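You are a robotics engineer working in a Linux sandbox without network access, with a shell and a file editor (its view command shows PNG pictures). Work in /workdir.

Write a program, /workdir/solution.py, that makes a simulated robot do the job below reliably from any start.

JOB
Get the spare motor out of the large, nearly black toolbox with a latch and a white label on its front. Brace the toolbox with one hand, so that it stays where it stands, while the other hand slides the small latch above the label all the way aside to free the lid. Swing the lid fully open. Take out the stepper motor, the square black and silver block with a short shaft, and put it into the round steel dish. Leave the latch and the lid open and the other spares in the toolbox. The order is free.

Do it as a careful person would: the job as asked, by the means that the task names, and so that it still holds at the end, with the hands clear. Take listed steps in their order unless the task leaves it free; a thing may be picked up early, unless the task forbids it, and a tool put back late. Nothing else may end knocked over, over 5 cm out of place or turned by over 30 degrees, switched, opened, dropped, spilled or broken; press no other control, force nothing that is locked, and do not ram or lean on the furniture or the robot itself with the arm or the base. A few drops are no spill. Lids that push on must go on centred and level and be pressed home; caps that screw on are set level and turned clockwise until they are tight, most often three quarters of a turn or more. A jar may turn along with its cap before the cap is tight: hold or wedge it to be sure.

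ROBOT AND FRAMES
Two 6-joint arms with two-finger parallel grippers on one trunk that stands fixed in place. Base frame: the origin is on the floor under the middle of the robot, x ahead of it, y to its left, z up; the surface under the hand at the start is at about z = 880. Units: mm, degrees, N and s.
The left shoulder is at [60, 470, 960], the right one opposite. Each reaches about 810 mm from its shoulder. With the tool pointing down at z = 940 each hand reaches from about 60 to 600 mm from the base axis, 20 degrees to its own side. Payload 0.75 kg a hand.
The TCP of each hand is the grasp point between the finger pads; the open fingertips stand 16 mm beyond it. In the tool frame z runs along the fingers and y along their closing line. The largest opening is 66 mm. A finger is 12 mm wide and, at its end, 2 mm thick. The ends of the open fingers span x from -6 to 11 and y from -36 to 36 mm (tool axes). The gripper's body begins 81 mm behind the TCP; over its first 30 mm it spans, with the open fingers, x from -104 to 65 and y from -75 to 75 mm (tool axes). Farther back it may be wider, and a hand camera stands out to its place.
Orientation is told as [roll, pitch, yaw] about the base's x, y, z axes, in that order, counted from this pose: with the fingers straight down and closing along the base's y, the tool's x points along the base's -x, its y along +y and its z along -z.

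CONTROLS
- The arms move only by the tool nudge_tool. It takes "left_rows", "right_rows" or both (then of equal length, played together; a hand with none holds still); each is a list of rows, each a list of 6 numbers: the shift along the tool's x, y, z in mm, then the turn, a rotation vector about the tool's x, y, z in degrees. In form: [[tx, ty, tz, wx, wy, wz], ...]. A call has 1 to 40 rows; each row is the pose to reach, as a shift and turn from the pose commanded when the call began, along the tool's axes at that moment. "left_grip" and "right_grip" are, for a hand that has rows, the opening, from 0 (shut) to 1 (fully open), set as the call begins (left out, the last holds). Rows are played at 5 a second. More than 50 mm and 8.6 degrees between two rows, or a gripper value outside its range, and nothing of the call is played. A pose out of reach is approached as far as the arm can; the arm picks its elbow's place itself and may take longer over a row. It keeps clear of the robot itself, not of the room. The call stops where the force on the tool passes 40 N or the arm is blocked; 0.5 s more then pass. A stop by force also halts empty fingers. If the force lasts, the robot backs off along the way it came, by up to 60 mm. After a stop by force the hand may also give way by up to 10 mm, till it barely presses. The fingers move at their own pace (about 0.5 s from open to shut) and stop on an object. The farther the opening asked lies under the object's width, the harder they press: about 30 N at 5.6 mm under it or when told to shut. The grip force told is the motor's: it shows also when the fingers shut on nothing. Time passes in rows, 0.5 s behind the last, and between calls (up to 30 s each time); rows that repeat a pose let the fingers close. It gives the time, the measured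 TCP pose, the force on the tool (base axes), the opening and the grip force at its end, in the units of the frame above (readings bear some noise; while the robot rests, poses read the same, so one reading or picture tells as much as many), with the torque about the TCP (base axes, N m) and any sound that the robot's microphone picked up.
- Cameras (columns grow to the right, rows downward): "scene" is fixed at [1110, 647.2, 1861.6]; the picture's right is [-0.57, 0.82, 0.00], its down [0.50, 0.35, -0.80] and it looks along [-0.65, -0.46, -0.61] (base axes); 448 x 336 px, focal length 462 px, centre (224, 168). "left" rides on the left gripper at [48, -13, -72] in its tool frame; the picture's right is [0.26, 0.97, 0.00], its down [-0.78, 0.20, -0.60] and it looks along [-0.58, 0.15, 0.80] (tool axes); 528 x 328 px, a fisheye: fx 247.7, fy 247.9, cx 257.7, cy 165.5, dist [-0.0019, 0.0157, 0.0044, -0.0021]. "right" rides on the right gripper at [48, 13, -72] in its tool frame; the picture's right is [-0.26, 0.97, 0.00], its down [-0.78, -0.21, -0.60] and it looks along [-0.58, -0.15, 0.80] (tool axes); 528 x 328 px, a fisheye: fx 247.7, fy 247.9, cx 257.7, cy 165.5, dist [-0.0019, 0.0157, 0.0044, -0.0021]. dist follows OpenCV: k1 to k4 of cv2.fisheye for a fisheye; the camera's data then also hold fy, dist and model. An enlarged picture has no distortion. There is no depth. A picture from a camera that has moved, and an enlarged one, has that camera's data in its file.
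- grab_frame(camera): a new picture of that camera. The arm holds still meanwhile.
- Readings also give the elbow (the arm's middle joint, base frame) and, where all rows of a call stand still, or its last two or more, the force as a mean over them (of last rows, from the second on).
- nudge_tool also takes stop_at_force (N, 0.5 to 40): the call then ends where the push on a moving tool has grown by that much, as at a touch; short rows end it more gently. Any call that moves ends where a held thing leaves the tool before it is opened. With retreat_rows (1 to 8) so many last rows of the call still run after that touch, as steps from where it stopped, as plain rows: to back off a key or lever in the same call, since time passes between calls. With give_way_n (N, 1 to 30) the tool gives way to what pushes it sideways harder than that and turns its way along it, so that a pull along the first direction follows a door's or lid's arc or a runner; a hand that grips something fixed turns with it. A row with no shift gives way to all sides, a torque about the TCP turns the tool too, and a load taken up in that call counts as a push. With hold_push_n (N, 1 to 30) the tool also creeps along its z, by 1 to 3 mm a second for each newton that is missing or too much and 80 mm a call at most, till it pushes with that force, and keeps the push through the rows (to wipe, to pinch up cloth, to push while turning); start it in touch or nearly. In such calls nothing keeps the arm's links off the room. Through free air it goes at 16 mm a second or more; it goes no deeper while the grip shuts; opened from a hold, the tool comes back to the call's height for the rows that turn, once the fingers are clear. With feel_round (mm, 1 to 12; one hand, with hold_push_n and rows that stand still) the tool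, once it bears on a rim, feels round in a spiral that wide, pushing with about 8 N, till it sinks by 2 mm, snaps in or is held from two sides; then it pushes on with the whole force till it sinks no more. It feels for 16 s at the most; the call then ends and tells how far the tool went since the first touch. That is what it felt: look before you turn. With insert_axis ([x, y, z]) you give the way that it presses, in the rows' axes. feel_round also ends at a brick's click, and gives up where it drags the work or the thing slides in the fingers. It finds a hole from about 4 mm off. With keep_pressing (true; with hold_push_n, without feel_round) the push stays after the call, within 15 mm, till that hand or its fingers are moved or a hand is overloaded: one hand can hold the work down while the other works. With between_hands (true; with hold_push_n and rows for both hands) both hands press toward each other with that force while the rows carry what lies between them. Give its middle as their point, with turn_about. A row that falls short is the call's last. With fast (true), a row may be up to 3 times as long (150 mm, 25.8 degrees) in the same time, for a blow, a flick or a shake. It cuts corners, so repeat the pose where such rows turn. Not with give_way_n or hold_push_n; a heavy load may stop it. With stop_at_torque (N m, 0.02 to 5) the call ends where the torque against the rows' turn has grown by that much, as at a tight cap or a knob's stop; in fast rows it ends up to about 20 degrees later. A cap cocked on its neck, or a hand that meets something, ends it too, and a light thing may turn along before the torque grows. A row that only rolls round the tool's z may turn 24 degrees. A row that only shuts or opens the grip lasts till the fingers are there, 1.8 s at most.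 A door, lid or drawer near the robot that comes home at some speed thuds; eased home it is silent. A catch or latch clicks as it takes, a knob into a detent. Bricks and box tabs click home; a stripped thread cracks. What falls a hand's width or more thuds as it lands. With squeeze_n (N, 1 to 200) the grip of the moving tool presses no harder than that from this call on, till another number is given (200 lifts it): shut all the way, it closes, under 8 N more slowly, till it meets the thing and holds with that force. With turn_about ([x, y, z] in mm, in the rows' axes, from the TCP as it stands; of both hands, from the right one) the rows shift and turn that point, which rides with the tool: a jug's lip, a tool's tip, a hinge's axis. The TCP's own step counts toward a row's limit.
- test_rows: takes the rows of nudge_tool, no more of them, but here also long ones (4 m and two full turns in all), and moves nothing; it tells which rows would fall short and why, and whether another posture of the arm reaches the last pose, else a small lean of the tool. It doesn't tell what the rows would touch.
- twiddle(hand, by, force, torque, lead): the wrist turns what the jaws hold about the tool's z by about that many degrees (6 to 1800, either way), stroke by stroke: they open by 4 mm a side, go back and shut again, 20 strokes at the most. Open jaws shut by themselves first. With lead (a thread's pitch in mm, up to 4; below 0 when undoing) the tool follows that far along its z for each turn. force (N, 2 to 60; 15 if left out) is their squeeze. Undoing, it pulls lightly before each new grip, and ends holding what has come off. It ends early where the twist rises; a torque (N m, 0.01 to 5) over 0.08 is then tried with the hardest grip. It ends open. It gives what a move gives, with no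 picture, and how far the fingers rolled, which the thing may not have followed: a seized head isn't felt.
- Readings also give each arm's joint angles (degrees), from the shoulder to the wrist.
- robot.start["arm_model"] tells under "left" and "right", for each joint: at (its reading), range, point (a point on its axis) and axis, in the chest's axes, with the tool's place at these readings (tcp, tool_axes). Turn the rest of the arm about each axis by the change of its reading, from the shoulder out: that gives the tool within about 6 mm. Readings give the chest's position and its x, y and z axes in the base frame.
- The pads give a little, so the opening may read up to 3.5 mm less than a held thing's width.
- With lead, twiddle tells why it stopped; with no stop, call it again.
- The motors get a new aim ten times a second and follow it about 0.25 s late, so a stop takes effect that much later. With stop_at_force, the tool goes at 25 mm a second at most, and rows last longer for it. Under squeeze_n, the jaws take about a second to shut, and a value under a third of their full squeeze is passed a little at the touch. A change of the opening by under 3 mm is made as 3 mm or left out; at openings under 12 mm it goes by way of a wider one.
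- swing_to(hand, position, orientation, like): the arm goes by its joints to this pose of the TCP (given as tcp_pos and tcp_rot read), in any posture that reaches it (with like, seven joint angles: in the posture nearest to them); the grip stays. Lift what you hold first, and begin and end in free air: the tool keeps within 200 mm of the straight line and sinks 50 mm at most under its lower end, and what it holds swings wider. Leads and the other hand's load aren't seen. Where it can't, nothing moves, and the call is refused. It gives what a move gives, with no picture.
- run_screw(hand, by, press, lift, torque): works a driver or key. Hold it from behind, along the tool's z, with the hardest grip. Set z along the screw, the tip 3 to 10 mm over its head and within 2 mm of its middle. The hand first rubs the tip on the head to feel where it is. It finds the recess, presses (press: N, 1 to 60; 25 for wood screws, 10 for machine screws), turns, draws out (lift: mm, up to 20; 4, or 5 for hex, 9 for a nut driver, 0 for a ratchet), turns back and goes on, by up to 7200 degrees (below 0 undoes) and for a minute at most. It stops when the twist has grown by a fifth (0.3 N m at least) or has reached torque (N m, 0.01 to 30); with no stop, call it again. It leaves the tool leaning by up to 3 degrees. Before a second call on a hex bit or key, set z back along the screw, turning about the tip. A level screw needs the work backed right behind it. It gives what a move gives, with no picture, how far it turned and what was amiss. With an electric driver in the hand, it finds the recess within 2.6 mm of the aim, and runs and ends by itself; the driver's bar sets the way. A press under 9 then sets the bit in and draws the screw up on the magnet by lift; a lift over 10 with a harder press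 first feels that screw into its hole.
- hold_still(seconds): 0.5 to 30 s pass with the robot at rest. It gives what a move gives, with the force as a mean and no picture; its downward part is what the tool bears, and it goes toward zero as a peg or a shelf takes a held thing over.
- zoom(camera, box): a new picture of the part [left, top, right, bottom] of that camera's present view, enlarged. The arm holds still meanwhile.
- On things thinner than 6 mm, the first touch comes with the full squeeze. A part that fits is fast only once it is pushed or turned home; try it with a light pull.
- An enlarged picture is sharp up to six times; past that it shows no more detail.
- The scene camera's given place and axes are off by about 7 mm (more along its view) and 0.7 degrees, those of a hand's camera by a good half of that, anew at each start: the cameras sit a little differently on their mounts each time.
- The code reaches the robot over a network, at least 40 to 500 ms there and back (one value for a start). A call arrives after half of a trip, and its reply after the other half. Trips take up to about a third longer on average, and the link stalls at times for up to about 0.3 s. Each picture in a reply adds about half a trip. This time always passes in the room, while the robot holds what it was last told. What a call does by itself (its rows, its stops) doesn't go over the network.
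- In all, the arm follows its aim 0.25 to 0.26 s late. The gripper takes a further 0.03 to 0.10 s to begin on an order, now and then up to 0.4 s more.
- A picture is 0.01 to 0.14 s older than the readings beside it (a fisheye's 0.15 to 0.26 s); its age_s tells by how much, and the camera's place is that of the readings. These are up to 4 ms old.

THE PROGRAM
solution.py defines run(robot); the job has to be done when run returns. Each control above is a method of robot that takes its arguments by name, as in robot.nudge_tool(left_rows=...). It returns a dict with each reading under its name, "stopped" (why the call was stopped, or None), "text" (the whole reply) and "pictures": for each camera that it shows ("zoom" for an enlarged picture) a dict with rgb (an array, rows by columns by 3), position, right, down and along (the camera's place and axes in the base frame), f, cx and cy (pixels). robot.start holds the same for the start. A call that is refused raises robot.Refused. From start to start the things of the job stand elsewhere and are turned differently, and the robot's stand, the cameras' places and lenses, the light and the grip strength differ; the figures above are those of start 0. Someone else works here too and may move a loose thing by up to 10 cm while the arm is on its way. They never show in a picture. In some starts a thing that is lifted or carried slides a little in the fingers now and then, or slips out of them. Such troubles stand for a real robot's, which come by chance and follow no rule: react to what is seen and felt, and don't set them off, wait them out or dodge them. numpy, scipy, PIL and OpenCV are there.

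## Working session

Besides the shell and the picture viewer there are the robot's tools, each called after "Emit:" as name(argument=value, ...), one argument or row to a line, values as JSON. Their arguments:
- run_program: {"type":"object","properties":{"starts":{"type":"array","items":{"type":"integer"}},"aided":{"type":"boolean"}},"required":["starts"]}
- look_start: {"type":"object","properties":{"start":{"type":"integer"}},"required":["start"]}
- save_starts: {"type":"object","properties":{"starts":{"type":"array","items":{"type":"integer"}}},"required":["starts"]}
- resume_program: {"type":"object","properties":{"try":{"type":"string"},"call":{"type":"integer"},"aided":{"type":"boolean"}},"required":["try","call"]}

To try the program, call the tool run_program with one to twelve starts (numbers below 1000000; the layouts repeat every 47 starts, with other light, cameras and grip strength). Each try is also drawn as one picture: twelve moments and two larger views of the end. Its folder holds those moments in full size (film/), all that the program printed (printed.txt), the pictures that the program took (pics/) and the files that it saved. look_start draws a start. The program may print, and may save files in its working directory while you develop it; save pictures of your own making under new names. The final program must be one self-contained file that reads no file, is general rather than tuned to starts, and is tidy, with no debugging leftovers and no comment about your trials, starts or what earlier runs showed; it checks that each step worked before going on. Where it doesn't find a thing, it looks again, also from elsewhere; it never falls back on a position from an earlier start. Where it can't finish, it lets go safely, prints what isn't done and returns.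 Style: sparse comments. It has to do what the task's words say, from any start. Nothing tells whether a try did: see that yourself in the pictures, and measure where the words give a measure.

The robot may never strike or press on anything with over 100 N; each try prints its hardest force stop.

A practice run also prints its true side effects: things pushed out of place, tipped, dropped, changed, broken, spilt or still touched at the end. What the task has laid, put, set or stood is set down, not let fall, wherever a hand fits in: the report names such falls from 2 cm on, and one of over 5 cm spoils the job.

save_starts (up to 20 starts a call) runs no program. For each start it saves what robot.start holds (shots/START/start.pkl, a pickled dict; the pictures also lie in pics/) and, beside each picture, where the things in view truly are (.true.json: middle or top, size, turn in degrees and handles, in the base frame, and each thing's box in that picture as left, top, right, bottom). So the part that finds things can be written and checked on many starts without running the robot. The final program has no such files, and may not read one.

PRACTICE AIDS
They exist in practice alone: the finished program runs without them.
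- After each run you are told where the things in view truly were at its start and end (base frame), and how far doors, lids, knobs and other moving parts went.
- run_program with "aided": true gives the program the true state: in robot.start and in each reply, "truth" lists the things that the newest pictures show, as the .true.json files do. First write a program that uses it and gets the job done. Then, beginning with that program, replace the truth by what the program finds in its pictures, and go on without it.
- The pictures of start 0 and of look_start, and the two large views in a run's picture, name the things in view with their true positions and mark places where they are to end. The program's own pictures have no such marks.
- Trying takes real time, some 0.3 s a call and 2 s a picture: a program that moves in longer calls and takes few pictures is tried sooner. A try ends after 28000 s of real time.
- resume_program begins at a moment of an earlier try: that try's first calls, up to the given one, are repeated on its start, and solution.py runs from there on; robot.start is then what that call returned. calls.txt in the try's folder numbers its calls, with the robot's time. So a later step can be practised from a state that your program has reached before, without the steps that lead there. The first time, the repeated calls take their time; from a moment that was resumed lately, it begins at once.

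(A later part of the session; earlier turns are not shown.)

Emit:
run_program(
  starts=[179,138,139,140,141,142,143,144,145,146],
)

```text
start 179: the program ran to its end; ended at 901 s after 666 calls; force stops 10, the hardest at 40 N; side effects: none; picture: runs/040_start179/film.png
truly, at the start (base frame, mm): spares case middle [561.0, 20.0, 924.0], turned 30.0 degrees; spares case latch middle [597.0, -41.0, 965.0], slid to 0.0 (shut 0.0, open 26.0); spares case lid middle [560.0, 22.0, 977.0], turned to -0.0 degrees (shut 0.0, open 96.0); steel parts dish middle [298.0, 104.0, 901.0], turned -8.0 degrees; glass wash jar middle [540.0, 470.0, 925.0], turned -90.0 degrees; frame corner middle [506.0, 300.0, 889.0], turned -90.0 degrees; wire brush middle [540.0, 690.0, 900.0], turned -87.0 degrees; empty spool middle [655.0, 535.0, 903.0], turned -82.0 degrees
truly, at the end (base frame, mm): spares case middle [569.0, 32.0, 924.0], turned 40.0 degrees; spares case latch middle [635.0, -5.0, 965.0], slid to 26.0 (shut 0.0, open 26.0); spares case lid middle [567.0, 34.0, 977.0], turned to -0.0 degrees (shut 0.0, open 96.0); steel parts dish middle [298.0, 104.0, 901.0], turned -8.0 degrees; glass wash jar middle [540.0, 470.0, 925.0], turned -90.0 degrees; frame corner middle [506.0, 300.0, 889.0], turned -90.0 degrees; wire brush middle [540.0, 690.0, 900.0], turned -87.0 degrees; empty spool middle [655.0, 535.0, 903.0], turned -82.0 degrees
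truly, parts that move: spares case latch slides from 0 (shut) to 26 (open) mm: 0 at the start, 0 to 26 on the way, 26 at the end; spares case lid turns from 0 (shut) to 96 (open) degrees: -0 at the start, -0 to -0 on the way, -0 at the end; frame corner screw turns from 0 (shut) to 1440 (open) degrees: 0 at the start, 0 to 0 on the way, 0 at the end; printer menu dial turns from 0 (shut) to 240 (open) degrees: 0 at the start, 0 to 0 on the way, 0 at the end; printer door turns from 0 (shut) to 100 (open) degrees: 57.1 at the start, 57.1 to 57.1 on the way, 57.1 at the end; filament dryer dial turns from 0 (shut) to 180 (open) degrees: 0 at the start, 0 to 0 on the way, 0 at the end; filament dryer lid turns from 0 (shut) to 105 (open) degrees: -0 at the start, -0 to -0 on the way, -0 at the end
Setback: stopped in row 2 (left hand): the force on the tool|Setback: stopped in row 2 (left hand): the force on the tool|Setback: the latch is not all the way aside|Setback: the latch is not all the way aside|Setback: the latch is not all the way aside|Setback: the latch is not all the way aside|Setback: found no way to the latch with the toolbox braced|Not done: the latch is not aside; the lid is not fully open; the motor is not in the dish

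start 138: the program ran to its end; ended at 249 s after 161 calls; force stops 0; side effects: none; picture: runs/040_start138/film.png
truly, at the start (base frame, mm): spares case middle [549.0, -113.0, 924.0], turned -62.0 degrees; spares case lid middle [551.0, -112.0, 977.0], turned to -0.0 degrees (shut 0.0, open 96.0); steel parts dish middle [474.0, 215.0, 901.0], turned -1.0 degrees; frame corner middle [565.0, 400.0, 889.0], turned -90.0 degrees; glass wash jar middle [590.0, 570.0, 925.0], turned -90.0 degrees
truly, at the end (base frame, mm): spares case middle [550.0, -112.0, 924.0], turned -62.0 degrees; spares case latch middle [500.0, -168.0, 965.0], slid to 26.0 (shut 0.0, open 26.0); spares case lid middle [626.0, -71.0, 1034.0], turned to 96.0 degrees (shut 0.0, open 96.0); stepper motor middle [475.0, 216.0, 923.0], turned -33.0 degrees; steel parts dish middle [474.0, 215.0, 901.0], turned -1.0 degrees; frame corner screw middle [534.0, 422.0, 902.0], turned to -0.0 degrees (shut 0.0, open 1440.0); frame corner middle [565.0, 400.0, 889.0], turned -90.0 degrees; glass wash jar middle [590.0, 570.0, 925.0], turned -90.0 degrees
truly, parts that move: spares case lid turns from 0 (shut) to 96 (open) degrees: -0 at the start, -0 to 96 on the way, 96 at the end; frame corner screw turns from 0 (shut) to 1440 (open) degrees: -0 at the start, -0 to -0 on the way, -0 at the end; spares case latch slides from 0 (shut) to 26 (open) mm: 0 at the start, 0 to 26 on the way, 26 at the end; printer door turns from 0 (shut) to 100 (open) degrees: 57.1 at the start, 57.1 to 57.1 on the way, 57.1 at the end; left belt tension knob turns from 0 (shut) to 180 (open) degrees: 180 at the start, 180 to 180 on the way, 180 at the end; side camera turns from -40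 (shut) to 40 (open) degrees: -0 at the start, -0 to -0 on the way, -0 at the end; filament dryer dial turns from 0 (shut) to 180 (open) degrees: 0 at the start, 0 to 0 on the way, 0 at the end
Done: the toolbox is open and the motor is in the dish.

start 139: the program ran to its end; ended at 755 s after 345 calls; force stops 2, the hardest at 40 N; side effects: spare motor on the floor; spare motor was dropped, not set down; picture: runs/040_start139/film.png
truly, at the start (base frame, mm): spares case middle [406.0, -31.0, 924.0], turned 5.0 degrees; spares case latch middle [412.0, -102.0, 965.0], slid to 0.0 (shut 0.0, open 26.0); spares case lid middle [405.0, -29.0, 977.0], turned to -0.0 degrees (shut 0.0, open 96.0); steel parts dish middle [317.0, 326.0, 901.0], turned -175.0 degrees; glass wash jar middle [540.0, 470.0, 925.0], turned -90.0 degrees; frame corner middle [480.0, 300.0, 889.0], turned -90.0 degrees; wire brush middle [540.0, 690.0, 900.0], turned -87.0 degrees; empty spool middle [655.0, 535.0, 903.0], turned -82.0 degrees
truly, at the end (base frame, mm): spares case middle [409.0, -25.0, 924.0], turned 9.0 degrees; spares case latch middle [446.0, -91.0, 965.0], slid to 26.0 (shut 0.0, open 26.0); spares case lid middle [396.0, 60.0, 1034.0], turned to 96.0 degrees (shut 0.0, open 96.0); steel parts dish middle [317.0, 326.0, 901.0], turned -175.0 degrees; glass wash jar middle [540.0, 470.0, 925.0], turned -90.0 degrees; frame corner middle [480.0, 300.0, 889.0], turned -90.0 degrees; wire brush middle [540.0, 690.0, 900.0], turned -87.0 degrees; empty spool middle [655.0, 535.0, 903.0], turned -82.0 degrees
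truly, parts that move: spares case latch slides from 0 (shut) to 26 (open) mm: 0 at the start, 0 to 26 on the way, 26 at the end; spares case lid turns from 0 (shut) to 96 (open) degrees: -0 at the start, -0 to 96 on the way, 96 at the end; frame corner screw turns from 0 (shut) to 1440 (open) degrees: 0 at the start, 0 to 0 on the way, 0 at the end; printer door turns from 0 (shut) to 100 (open) degrees: 57.1 at the start, 57.1 to 57.1 on the way, 57.1 at the end; printer menu dial turns from 0 (shut) to 240 (open) degrees: 0 at the start, 0 to 0 on the way, 0 at the end; filament dryer dial turns from 0 (shut) to 180 (open) degrees: 0 at the start, 0 to 0 on the way, 0 at the end
Setback: the motor is not where it was|Setback: stopped in row 16 (left hand): the held thing left |Setback: the motor is not where it was|Setback: stopped in row 6 (right hand): the force on the too|Setback: did not find the motor|Not done: the motor is not in the dish

start 140: the program ran to its end; ended at 192 s after 122 calls; force stops 0; side effects: none; picture: runs/040_start140/film.png
truly, at the start (base frame, mm): spares case middle [582.0, -105.0, 924.0], turned -64.0 degrees; spares case latch middle [518.0, -135.0, 965.0], slid to 0.0 (shut 0.0, open 26.0); spares case lid middle [584.0, -104.0, 977.0], turned to -0.0 degrees (shut 0.0, open 96.0); steel parts dish middle [403.0, 129.0, 901.0], turned 11.0 degrees; glass wash jar middle [590.0, 470.0, 925.0], turned -90.0 degrees; wire brush middle [590.0, 690.0, 900.0], turned -87.0 degrees; frame corner middle [644.0, 300.0, 889.0], turned -90.0 degrees
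truly, at the end (base frame, mm): spares case middle [587.0, -101.0, 924.0], turned -64.0 degrees; spares case lid middle [664.0, -63.0, 1034.0], turned to 96.0 degrees (shut 0.0, open 96.0); stepper motor middle [402.0, 131.0, 923.0], turned -44.0 degrees; steel parts dish middle [403.0, 129.0, 901.0], turned 11.0 degrees; glass wash jar middle [590.0, 470.0, 925.0], turned -90.0 degrees; wire brush middle [590.0, 690.0, 900.0], turned -87.0 degrees; frame corner middle [644.0, 300.0, 889.0], turned -90.0 degrees
truly, parts that move: spares case latch slides from 0 (shut) to 26 (open) mm: 0 at the start, 0 to 26 on the way, 26 at the end; spares case lid turns from 0 (shut) to 96 (open) degrees: -0 at the start, -0 to 96 on the way, 96 at the end; printer door turns from 0 (shut) to 100 (open) degrees: 57.1 at the start, 57.1 to 57.1 on the way, 57.1 at the end; printer menu dial turns from 0 (shut) to 240 (open) degrees: 0 at the start, 0 to 0 on the way, 0 at the end; side camera turns from -40 (shut) to 40 (open) degrees: -0 at the start, -0 to -0 on the way, -0 at the end; filament dryer dial turns from 0 (shut) to 180 (open) degrees: 0 at the start, 0 to 0 on the way, 0 at the end
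Done: the toolbox is open and the motor is in the dish.

start 141: the program ran to its end; ended at 231 s after 126 calls; force stops 0; side effects: none; picture: runs/040_start141/film.png
truly, at the start (base frame, mm): spares case middle [454.0, -78.0, 924.0], turned -74.0 degrees; spares case latch middle [386.0, -98.0, 965.0], slid to 0.0 (shut 0.0, open 26.0); spares case lid middle [456.0, -77.0, 977.0], turned to -0.0 degrees (shut 0.0, open 96.0); steel parts dish middle [320.0, 214.0, 901.0], turned -56.0 degrees; glass wash jar middle [540.0, 520.0, 925.0], turned -90.0 degrees; frame corner middle [551.0, 289.0, 889.0], turned -90.0 degrees; wire brush middle [540.0, 740.0, 900.0], turned -87.0 degrees
truly, at the end (base frame, mm): spares case middle [455.0, -78.0, 924.0], turned -74.0 degrees; spares case latch middle [394.0, -123.0, 965.0], slid to 26.0 (shut 0.0, open 26.0); spares case lid middle [537.0, -54.0, 1034.0], turned to 96.0 degrees (shut 0.0, open 96.0); stepper motor middle [320.0, 215.0, 923.0], turned -64.0 degrees; steel parts dish middle [320.0, 214.0, 901.0], turned -56.0 degrees; glass wash jar middle [540.0, 520.0, 925.0], turned -90.0 degrees; frame corner screw middle [520.0, 311.0, 902.0], turned to -0.0 degrees (shut 0.0, open 1440.0); frame corner middle [551.0, 289.0, 889.0], turned -90.0 degrees; wire brush middle [540.0, 740.0, 900.0], turned -87.0 degrees
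truly, parts that move: spares case latch slides from 0 (shut) to 26 (open) mm: 0 at the start, 0 to 26 on the way, 26 at the end; spares case lid turns from 0 (shut) to 96 (open) degrees: -0 at the start, -0 to 96 on the way, 96 at the end; frame corner screw turns from 0 (shut) to 1440 (open) degrees: -0 at the start, -0 to -0 on the way, -0 at the end; left belt tension knob turns from 0 (shut) to 180 (open) degrees: 180 at the start, 180 to 180 on the way, 180 at the end; side camera turns from -40 (shut) to 40 (open) degrees: -0 at the start, -0 to -0 on the way, -0 at the end
Done: the toolbox is open and the motor is in the dish.

start 142: the program ran to its end; ended at 651 s after 309 calls; force stops 4, the hardest at 40 N; side effects: none; picture: runs/040_start142/film.png
truly, at the start (base frame, mm): spares case middle [512.0, -112.0, 924.0], turned 0.0 degrees; spares case latch middle [512.0, -183.0, 965.0], slid to 0.0 (shut 0.0, open 26.0); spares case lid middle [512.0, -110.0, 977.0], turned to -0.0 degrees (shut 0.0, open 96.0); steel parts dish middle [473.0, 213.0, 901.0], turned -2.0 degrees; glass wash jar middle [540.0, 470.0, 925.0], turned -90.0 degrees; wire brush middle [540.0, 690.0, 900.0], turned -87.0 degrees; frame corner middle [607.0, 300.0, 889.0], turned -90.0 degrees; empty spool middle [655.0, 535.0, 903.0], turned -82.0 degrees
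truly, at the end (base frame, mm): spares case middle [513.0, -108.0, 924.0], turned 1.0 degrees; spares case lid middle [511.0, -22.0, 1034.0], turned to 95.5 degrees (shut 0.0, open 96.0); stepper motor middle [480.0, 213.0, 923.0], turned -61.0 degrees; steel parts dish middle [473.0, 213.0, 901.0], turned -2.0 degrees; glass wash jar middle [540.0, 470.0, 925.0], turned -90.0 degrees; wire brush middle [540.0, 690.0, 900.0], turned -87.0 degrees; frame corner screw middle [576.0, 322.0, 902.0], turned to 0.0 degrees (shut 0.0, open 1440.0); frame corner middle [607.0, 300.0, 889.0], turned -90.0 degrees; empty spool middle [655.0, 535.0, 903.0], turned -82.0 degrees
truly, parts that move: spares case latch slides from 0 (shut) to 26 (open) mm: 0 at the start, 0 to 26 on the way, 26 at the end; spares case lid turns from 0 (shut) to 96 (open) degrees: -0 at the start, -0 to 95.5 on the way, 95.5 at the end; frame corner screw turns from 0 (shut) to 1440 (open) degrees: 0 at the start, 0 to 0 on the way, 0 at the end; printer door turns from 0 (shut) to 100 (open) degrees: 57.1 at the start, 57.1 to 57.1 on the way, 57.1 at the end; printer menu dial turns from 0 (shut) to 240 (open) degrees: 0 at the start, 0 to 0 on the way, 0 at the end; side camera turns from -40 (shut) to 40 (open) degrees: -0 at the start, -0 to -0 on the way, -0 at the end; filament dryer dial turns from 0 (shut) to 180 (open) degrees: 0 at the start, 0 to 0 on the way, 0 at the end; printer start key slides from 0 (shut) to 2 (open) mm: -0 at the start, -0 to -0 on the way, -0 at the end
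Setback: stopped in row 4 (left hand): the force on the tool|Setback: the left hand cannot reach|Setback: stopped in row 2 (left hand): the force on the tool|Setback: the left hand cannot reach|Setback: stopped in row 5 (right hand): the held thing left |Done: the toolbox is open and the motor is in the dish.

start 143: the program ran to its end; ended at 598 s after 234 calls; force stops 0; side effects: none; picture: runs/040_start143/film.png
truly, at the start (base frame, mm): spares case middle [439.0, -57.0, 924.0], turned 19.0 degrees; spares case latch middle [462.0, -124.0, 965.0], slid to 0.0 (shut 0.0, open 26.0); spares case lid middle [438.0, -55.0, 977.0], turned to -0.0 degrees (shut 0.0, open 96.0); steel parts dish middle [288.0, 200.0, 901.0], turned -92.0 degrees; frame corner screw middle [409.0, 322.0, 902.0], turned to -0.0 degrees (shut 0.0, open 1440.0); frame corner middle [440.0, 300.0, 889.0], turned -90.0 degrees; glass wash jar middle [540.0, 470.0, 925.0], turned -90.0 degrees; wire brush middle [540.0, 690.0, 900.0], turned -87.0 degrees; empty spool middle [655.0, 535.0, 903.0], turned -82.0 degrees
truly, at the end (base frame, mm): spares case middle [439.0, -55.0, 924.0], turned 18.0 degrees; spares case latch middle [486.0, -114.0, 965.0], slid to 26.0 (shut 0.0, open 26.0); spares case lid middle [412.0, 26.0, 1034.0], turned to 96.0 degrees (shut 0.0, open 96.0); stepper motor middle [281.0, 202.0, 923.0], turned -133.0 degrees; steel parts dish middle [288.0, 200.0, 901.0], turned -92.0 degrees; frame corner screw middle [409.0, 322.0, 902.0], turned to -0.0 degrees (shut 0.0, open 1440.0); frame corner middle [440.0, 300.0, 889.0], turned -90.0 degrees; glass wash jar middle [540.0, 470.0, 925.0], turned -90.0 degrees; wire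 brush middle [540.0, 690.0, 900.0], turned -87.0 degrees; empty spool middle [655.0, 535.0, 903.0], turned -82.0 degrees
truly, parts that move: spares case latch slides from 0 (shut) to 26 (open) mm: 0 at the start, 0 to 26 on the way, 26 at the end; spares case lid turns from 0 (shut) to 96 (open) degrees: -0 at the start, -0 to 96 on the way, 96 at the end; frame corner screw turns from 0 (shut) to 1440 (open) degrees: -0 at the start, -0 to -0 on the way, -0 at the end; printer door turns from 0 (shut) to 100 (open) degrees: 57.1 at the start, 57.1 to 57.1 on the way, 57.1 at the end; printer menu dial turns from 0 (shut) to 240 (open) degrees: 0 at the start, 0 to 0 on the way, 0 at the end; filament dryer dial turns from 0 (shut) to 180 (open) degrees: 0 at the start, 0 to 0 on the way, 0 at the end
Setback: the motor is not in the fingers|Done: the toolbox is open and the motor is in the dish.

start 144: the program ran to its end; ended at 350 s after 189 calls; force stops 0; side effects: none; picture: runs/040_start144/film.png
truly, at the start (base frame, mm): spares case middle [579.0, -120.0, 924.0], turned -42.0 degrees; spares case latch middle [532.0, -173.0, 965.0], slid to 0.0 (shut 0.0, open 26.0); spares case lid middle [581.0, -118.0, 977.0], turned to -0.0 degrees (shut 0.0, open 96.0); steel parts dish middle [426.0, 245.0, 901.0], turned 25.0 degrees; glass wash jar middle [590.0, 520.0, 925.0], turned -90.0 degrees
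truly, at the end (base frame, mm): spares case middle [581.0, -116.0, 924.0], turned -41.0 degrees; spares case latch middle [554.0, -187.0, 965.0], slid to 26.0 (shut 0.0, open 26.0); spares case lid middle [637.0, -51.0, 1034.0], turned to 96.0 degrees (shut 0.0, open 96.0); stepper motor middle [432.0, 245.0, 923.0], turned 29.0 degrees; steel parts dish middle [426.0, 245.0, 901.0], turned 25.0 degrees; glass wash jar middle [590.0, 520.0, 925.0], turned -90.0 degrees; frame corner screw middle [570.0, 220.0, 902.0], turned to -0.0 degrees (shut 0.0, open 1440.0)
truly, parts that move: spares case latch slides from 0 (shut) to 26 (open) mm: 0 at the start, 0 to 26 on the way, 26 at the end; spares case lid turns from 0 (shut) to 96 (open) degrees: -0 at the start, -0 to 96 on the way, 96 at the end; frame corner screw turns from 0 (shut) to 1440 (open) degrees: -0 at the start, -0 to -0 on the way, -0 at the end; printer door turns from 0 (shut) to 100 (open) degrees: 57.1 at the start, 57.1 to 57.1 on the way, 57.1 at the end; printer menu dial turns from 0 (shut) to 240 (open) degrees: 0 at the start, 0 to 0 on the way, 0 at the end; side camera turns from -40 (shut) to 40 (open) degrees: -0 at the start, -0 to -0 on the way, -0 at the end; filament dryer dial turns from 0 (shut) to 180 (open) degrees: 0 at the start, 0 to 0 on the way, 0 at the end
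Setback: stopped in row 6 (left hand): the held thing left t|Done: the toolbox is open and the motor is in the dish.

start 145: the program ran to its end; ended at 256 s after 131 calls; force stops 0; side effects: none; picture: runs/040_start145/film.png
truly, at the start (base frame, mm): spares case middle [374.0, -75.0, 924.0], turned -72.0 degrees; spares case latch middle [307.0, -97.0, 965.0], slid to 0.0 (shut 0.0, open 26.0); spares case lid middle [376.0, -74.0, 977.0], turned to -0.0 degrees (shut 0.0, open 96.0); steel parts dish middle [329.0, 223.0, 901.0], turned -158.0 degrees; glass wash jar middle [540.0, 420.0, 925.0], turned -90.0 degrees; wire brush middle [540.0, 640.0, 900.0], turned -87.0 degrees; frame corner middle [583.0, 250.0, 889.0], turned -90.0 degrees; empty spool middle [655.0, 485.0, 903.0], turned -82.0 degrees
truly, at the end (base frame, mm): spares case middle [374.0, -76.0, 924.0], turned -72.0 degrees; spares case latch middle [315.0, -122.0, 965.0], slid to 26.0 (shut 0.0, open 26.0); spares case lid middle [455.0, -50.0, 1034.0], turned to 94.6 degrees (shut 0.0, open 96.0); stepper motor middle [329.0, 218.0, 923.0], turned -6.0 degrees; steel parts dish middle [329.0, 223.0, 901.0], turned -158.0 degrees; glass wash jar middle [540.0, 420.0, 925.0], turned -90.0 degrees; wire brush middle [540.0, 640.0, 900.0], turned -87.0 degrees; frame corner screw middle [552.0, 272.0, 902.0], turned to 0.0 degrees (shut 0.0, open 1440.0); frame corner middle [583.0, 250.0, 889.0], turned -90.0 degrees; empty spool middle [655.0, 485.0, 903.0], turned -82.0 degrees
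truly, parts that move: spares case latch slides from 0 (shut) to 26 (open) mm: 0 at the start, 0 to 26 on the way, 26 at the end; spares case lid turns from 0 (shut) to 96 (open) degrees: -0 at the start, -0 to 94.6 on the way, 94.6 at the end; frame corner screw turns from 0 (shut) to 1440 (open) degrees: 0 at the start, 0 to 0 on the way, 0 at the end; filament dryer dial turns from 0 (shut) to 180 (open) degrees: 0 at the start, 0 to 0 on the way, 0 at the end
Done: the toolbox is open and the motor is in the dish.

start 146: the program ran to its end; ended at 308 s after 201 calls; force stops 2, the hardest at 40 N; side effects: none; picture: runs/040_start146/film.png
truly, at the start (base frame, mm): spares case middle [541.0, -82.0, 924.0], turned -99.0 degrees; spares case latch middle [471.0, -71.0, 965.0], slid to 0.0 (shut 0.0, open 26.0); spares case lid middle [544.0, -82.0, 977.0], turned to -0.0 degrees (shut 0.0, open 96.0); steel parts dish middle [418.0, 209.0, 901.0], turned -64.0 degrees; glass wash jar middle [590.0, 470.0, 925.0], turned -90.0 degrees; wire brush middle [590.0, 690.0, 900.0], turned -87.0 degrees
truly, at the end (base frame, mm): spares case middle [547.0, -84.0, 924.0], turned -91.0 degrees; spares case latch middle [475.0, -108.0, 965.0], slid to 26.0 (shut 0.0, open 26.0); spares case lid middle [633.0, -86.0, 1034.0], turned to 96.0 degrees (shut 0.0, open 96.0); stepper motor middle [419.0, 211.0, 923.0], turned -115.0 degrees; steel parts dish middle [418.0, 209.0, 901.0], turned -64.0 degrees; glass wash jar middle [590.0, 470.0, 925.0], turned -90.0 degrees; wire brush middle [590.0, 690.0, 900.0], turned -87.0 degrees; frame corner screw middle [630.0, 322.0, 902.0], turned to 0.0 degrees (shut 0.0, open 1440.0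)
truly, parts that move: spares case latch slides from 0 (shut) to 26 (open) mm: 0 at the start, 0 to 26 on the way, 26 at the end; spares case lid turns from 0 (shut) to 96 (open) degrees: -0 at the start, -0 to 96 on the way, 96 at the end; frame corner screw turns from 0 (shut) to 1440 (open) degrees: 0 at the start, 0 to 0 on the way, 0 at the end; filament dryer dial turns from 0 (shut) to 180 (open) degrees: 0 at the start, 0 to 0 on the way, 0 at the end; left belt tension knob turns from 0 (shut) to 180 (open) degrees: 180 at the start, 180 to 180 on the way, 180 at the end; side camera turns from -40 (shut) to 40 (open) degrees: -0 at the start, -0 to -0 on the way, -0 at the end; printer door turns from 0 (shut) to 100 (open) degrees: 57.1 at the start, 57.1 to 57.1 on the way, 57.1 at the end; printer menu dial turns from 0 (shut) to 240 (open) degrees: 0 at the start, 0 to 0 on the way, 0 at the end
Setback: stopped in row 9 (right hand): the held thing left |Done: the toolbox is open and the motor is in the dish.
```

```bash
cd /workdir; ls; wc -l src/*; ls runs | tail -20; cat runs/040_start139/out.txt | head -150
```

```text
__pycache__
ba.py
build.sh
e1.py
e10.py
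e11.py
e2.py
e3.py
e4.py
e5.py
e6.py
e7.py
e8.py
e9.py
ed.py
ex1.py
ex2.py
ex3.py
ex4.py
fing.py
fix.pkl
fr.py
kept.py
kfit.py
lg.sh
lib0.py
ls.sh
lv.sh
mont.py
mp.py
o1.txt
o2.txt
offd.py
offl.py
offm.py
offm2.py
pics
rect.py
runs
shots
sk.py
sol_old.py
solution.py
src
src_bak1
src_bak2
src_bak3
src_bak4
src_bak5
start0
summ.py
t1.py
t10.py
t11.py
t12.py
t13.py
t14.py
t15.py
t16.py
t17.py
t18.py
t19.py
t2.py
t20.py
t21.py
t22.py
t23.py
t24.py
t25.py
t26.py
t27.py
t28.py
t29.py
t3.py
t30.py
t31.py
t32.py
t33.py
t34.py
t35.py
t36.py
t4.py
t5.py
t6.py
t7.py
t8.py
t9.py
tab.py
top.py
truthlib.py
v
   133 src/a_geom.py
   235 src/b_arm.py
   187 src/c_view.py
   162 src/d_hand.py
   196 src/e_things.py
    98 src/f_motor.py
   542 src/g_job.py
   325 src/h_fetch.py
    87 src/i_main.py
    32 src/x1.py
     9 src/x2.py
    28 src/y1.py
    34 src/y2.py
    14 src/y3.py
     9 src/y4.py
    21 src/y5.py
  2112 total
037_start131
037_start132
037_start133
038_start119
038_start131
038_start132
038_start134
038_start135
038_start136
039_start132
040_start138
040_start139
040_start140
040_start141
040_start142
040_start143
040_start144
040_start145
040_start146
040_start179
== survey
calib right [ 1.7 -1.  -4. ] [1. 1.]
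calib left [ 0.3 -0.  -3.3] [0.89 1.  ]
  sight right [0.89] [60] ([404.0, -53.0, 872.0], 5)
  sight left [0.96] [127] ([426.0, -24.0, 876.0], 8)
  label 0.9 2 lid 0
  dish right 0.64 [763. 110. 881.]
  dish left 0.62 [326. 333. 873.]
  dish right 0.63 [753.  95. 880.]
  dish left 0.65 [335. 330. 866.]
  dish right 0.6 [747. 103. 895.]
  dish left 0.76 [327. 331. 878.]
SURVEY box [416. -28.] 7 dish [329. 331.] lid 0
plan to the latch with the toolbox braced 2.0
== latch
latch right (78, 37, 0) brace [-69.  58.   0.] [-72 -42 105]
  anchor right [16.8  2.7 -0. ] [ 1.4 -1.1 -1. ] 17 2
  outline 0.77
  anchor left [ 9.2 -0.5  1.4] [1.6 1.  0.4] 9 2
  anchor right [-0.6 -4.   1.8] [0.2 0.3 0.2] 17 2
   bear 28 [  7.9 -14.   31.8] [ 0.2  0.3 -0.1] 
  anchor right [-1.5  5.  -0.5] [-0.2 -0.1 -0.1] 16 2
  offset 0.25 
== latched
  latch start [ -7.8 -74.7  83.7] -0.1 1.28
   latch -3.6 -74.7 84.1 F0.1 r16 brace -0.0 0.2 0.0 c0.0 p28 r32 
   latch -0.7 -74.8 83.7 F0.1 r20 brace 0.1 0.3 0.0 c0.0 p28 r32 
   latch -0.2 -74.4 82.6 F0.9 r21 brace 0.3 0.4 0.0 c0.0 p28 r32 
   latch 1.1 -73.7 83.4 F1.5 r17 brace 1.5 1.2 -0.2 c0.2 p28 r26 
   latch 2.5 -72.6 83.2 F2.9 r24 brace 2.1 1.6 -0.1 c0.4 p28 r25 
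   latch 2.9 -72.2 83.2 F4.8 r23 brace 2.3 1.7 -0.1 c0.6 p28 r26 
   latch 3.4 -71.9 84.2 F6.8 r9 brace 2.7 2.1 -0.2 c0.8 p28 r34 
   latch 3.7 -71.6 84.4 F8.9 r20 brace 2.8 2.1 -0.2 c1.0 p28 r26 
   latch 4.1 -71.6 84.6 F10.8 r27 brace 3.3 2.2 -0.2 c1.2 p28 r29 
   latch 7.2 -70.8 86.2 F11.7 r24 brace 3.4 1.9 -0.0 c1.2 p28 r31 
   latch 9.4 -70.9 86.1 F12.6 r27 brace 3.6 1.9 -0.0 c1.4 p28 r32 
   latch 12.9 -70.8 86.0 F13.2 r30 brace 3.6 2.0 -0.0 c1.4 p28 r33 
   latch 15.0 -70.8 86.0 F14.5 r28 brace 3.5 1.9 0.1 c1.6 p28 r24 
   latch 19.2 -70.7 85.9 F15.1 r30 brace 3.6 1.9 0.1 c1.6 p28 r24 
   latch 24.3 -70.5 85.8 F15.1 r29 brace 3.6 1.9 0.1 c1.6 p28 r24 
   latch 28.6 -70.7 85.8 F15.6 r31 brace 3.6 1.9 0.1 c1.6 p28 r25 
   latch 31.4 -70.1 85.8 F16.9 r33 brace 4.1 2.2 -0.1 c1.9 p28 r27 
   latch 32.9 -69.1 86.0 F19.2 r36 brace 5.2 2.7 -0.1 c2.2 p28 r31 
   latch 33.9 -68.8 85.9 F22.0 r26 brace 5.0 2.5 -0.1 c2.5 p28 r31 
REPLY right stopped in row 1 (right hand): the force on the tool passed its limit at 40 N (the readings are from after the stop); the commanded pose is now the measured one None 66.0 [5.2 1.2 2.7]
   bear 26 [ 2.4 -4.7 18.3] [ 0.1  0.4 -0.2] 
  anchor right [-10.7  -7.4  -1.5] [ 0.1  0.2 -3.9] 6 5
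  offset 26.5 
== latched
plan to the lid's lip 0.6
== lid
lid right (90, 20, 90) -60
  anchor right [-2.7  0.1 -1.7] [-0.8 -0.2 -0.5] 5 6
  anchor right [-1.9 -3.7  2.8] [-0.   0.1 -0.1] 9 6
  anchor right [ 3.1  2.5 -2.1] [-0.6  0.2  0.2] 6 5
   lid end [-58.2 -44.9  90.8]
== survey
  sight right [0.73, 0.63, 0.57, 0.63, 0.67, 0.86] [94, 59, 35, 30, 10, 49] ([411.0, -42.0, 853.0], 8)
  sight left [0.89, 0.8, 0.6, 0.7, 0.71, 0.76] [137, 123, 5, 44, 52, 107] ([427.0, -11.0, 877.0], 10)
  label 0.9 2 lid 96.0
  dish right 0.59 [757.  95. 881.]
  dish left 0.62 [325. 333. 873.]
  dish right 0.58 [740.  81. 892.]
  dish left 0.63 [334. 334. 871.]
  dish right 0.59 [745. 102. 897.]
  dish left 0.77 [327. 331. 878.]
SURVEY box [418. -17.] 9 dish [329. 332.] lid 96.0
== seek
plan to get a view 1.9
  outline 0.81
  anchor right [4.2 8.4 5.3] [ 2.  -0.6  0.6] 11 2
  motor 0.98 0 [-82.9 -22.3  38.1] 6
  body 0.71 [-82.8 -21.3  39. ]
plan to take the motor 10.2
== pick
pick right 22.0 (-84, 84, 90) 9.7
  outline 0.65
  anchor right [-0.1  1.5 -2.9] [0.1 1.  0.3] 11 2
  motor 0.98 0 [-84.3 -21.5  39.1] 6
  shift [ 1.4  0.4 -0.1] 0.0
  motor 0.98 0 [-82.8 -21.2  37.4] 6
  shift [-0.  -0.1  1.6] -0.2
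  at grasp [-0.   0.4  1.5]
  width 4.5
== put
plan to set the motor down inf
plan to set the motor down 5.8
put (79, 90, 180) [ 280. -172.  937.]
  down [ 0.6  1.4 -0.9] 4.5
== seek
plan to get a view 1.6
  motor 0.98 1 [-159.2 -127.6   33.7] -17
plan to take the motor 3.4
== pick
pick left 22.0 (-41, 50, 180) 30.2
  motor 0.98 1 [-165.6 -138.5   38.7] -17
  shift [ 3.8 11.8 -2.7] 0.7
  motor 0.25 0 [-157.5 -124.8   36.9] -8
Setback: the motor is not where it was
== survey
  sight right [0.77, 0.62, 0.6, 0.6, 0.67, 0.85] [101, 65, 36, 0, 6, 49] ([411.0, -42.0, 853.0], 8)
  sight left [0.85, 0.76, 0.59, 0.65, 0.68, 0.76] [131, 113, 11, 39, 49, 103] ([426.0, -10.0, 880.0], 9)
  label 0.8 2 lid 96.0
  dish right 0.58 [743.  93. 895.]
  dish left 0.63 [321. 333. 883.]
  dish right 0.55 [757.  98. 878.]
  dish left 0.61 [334. 333. 871.]
  dish right 0.55 [779.  94. 866.]
  dish left 0.77 [328. 331. 878.]
SURVEY box [416. -17.] 9 dish [327. 333.] lid 96.0
== seek
plan to get a view 1.8
  motor 0.98 0 [ -86.  -147.8   31.6] -33
plan to take the motor 8.6
== pick
pick right 58.0 (66, 70, 180) 10.1
  motor 0.98 0 [ -89.1 -143.5   28.9] -34
  shift [ 0.7 -3.7  7.1] 1.2
  motor 0.98 1 [ -88.7 -144.3   36. ] -32
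  shift [ 0.2 -3.   0. ] -0.3
  at grasp [ 0.1 -0.6 -0.5]
  width 34.5
== put
plan to set the motor down inf
plan to set the motor down 5.8
put (79, 70, 180) [ 279. -175.  906.]
  down [ 1.6  2.5 -1. ] 34.5
== seek
plan to get a view 1.9
  motor 0.98 1 [-150.2 -131.4   34.6] -20
plan to take the motor 4.4
== pick
pick left 22.0 (-40, 45, 180) 23.5
  motor 0.94 2 [-152.4 -122.4   40.6] -22
  shift [ 3.2 -8.7 -4.6] 1.5
  motor 0.94 1 [-154.4 -130.9   33.5] -21
  shift [ 3.9 -0.1  2.5] 0.6
  at grasp [ 0.5  1.2 -0.1]
  width 4.0
== put
plan to set the motor down 0.7
REPLY left stopped in row 16 (left hand): the held thing left the tool; the commanded pose is now the measured one None 0.0 [ 1.2 -1.2  1.5]
Setback: stopped in row 16 (left hand): the held thing left the tool; the commanded pose is now the measured one
== survey
  sight right [0.77, 0.71, 0.73, 0.59, 0.64, 0.86] [120, 109, 107, 32, 33, 81] ([414.0, -37.0, 846.0], 8)
  sight left [0.71, 0.56, 0.5, 0.62, 0.72, 0.61] [72, 27, 5, 24, 58, 44] ([433.0, -11.0, 874.0], 11)
  label 1.0 2 lid 96.0
  dish right 0.66 [766. 108. 873.]
  dish left 0.74 [321. 336. 881.]
SURVEY box [419. -21.] 9 dish [321. 336.] lid 96.0
```

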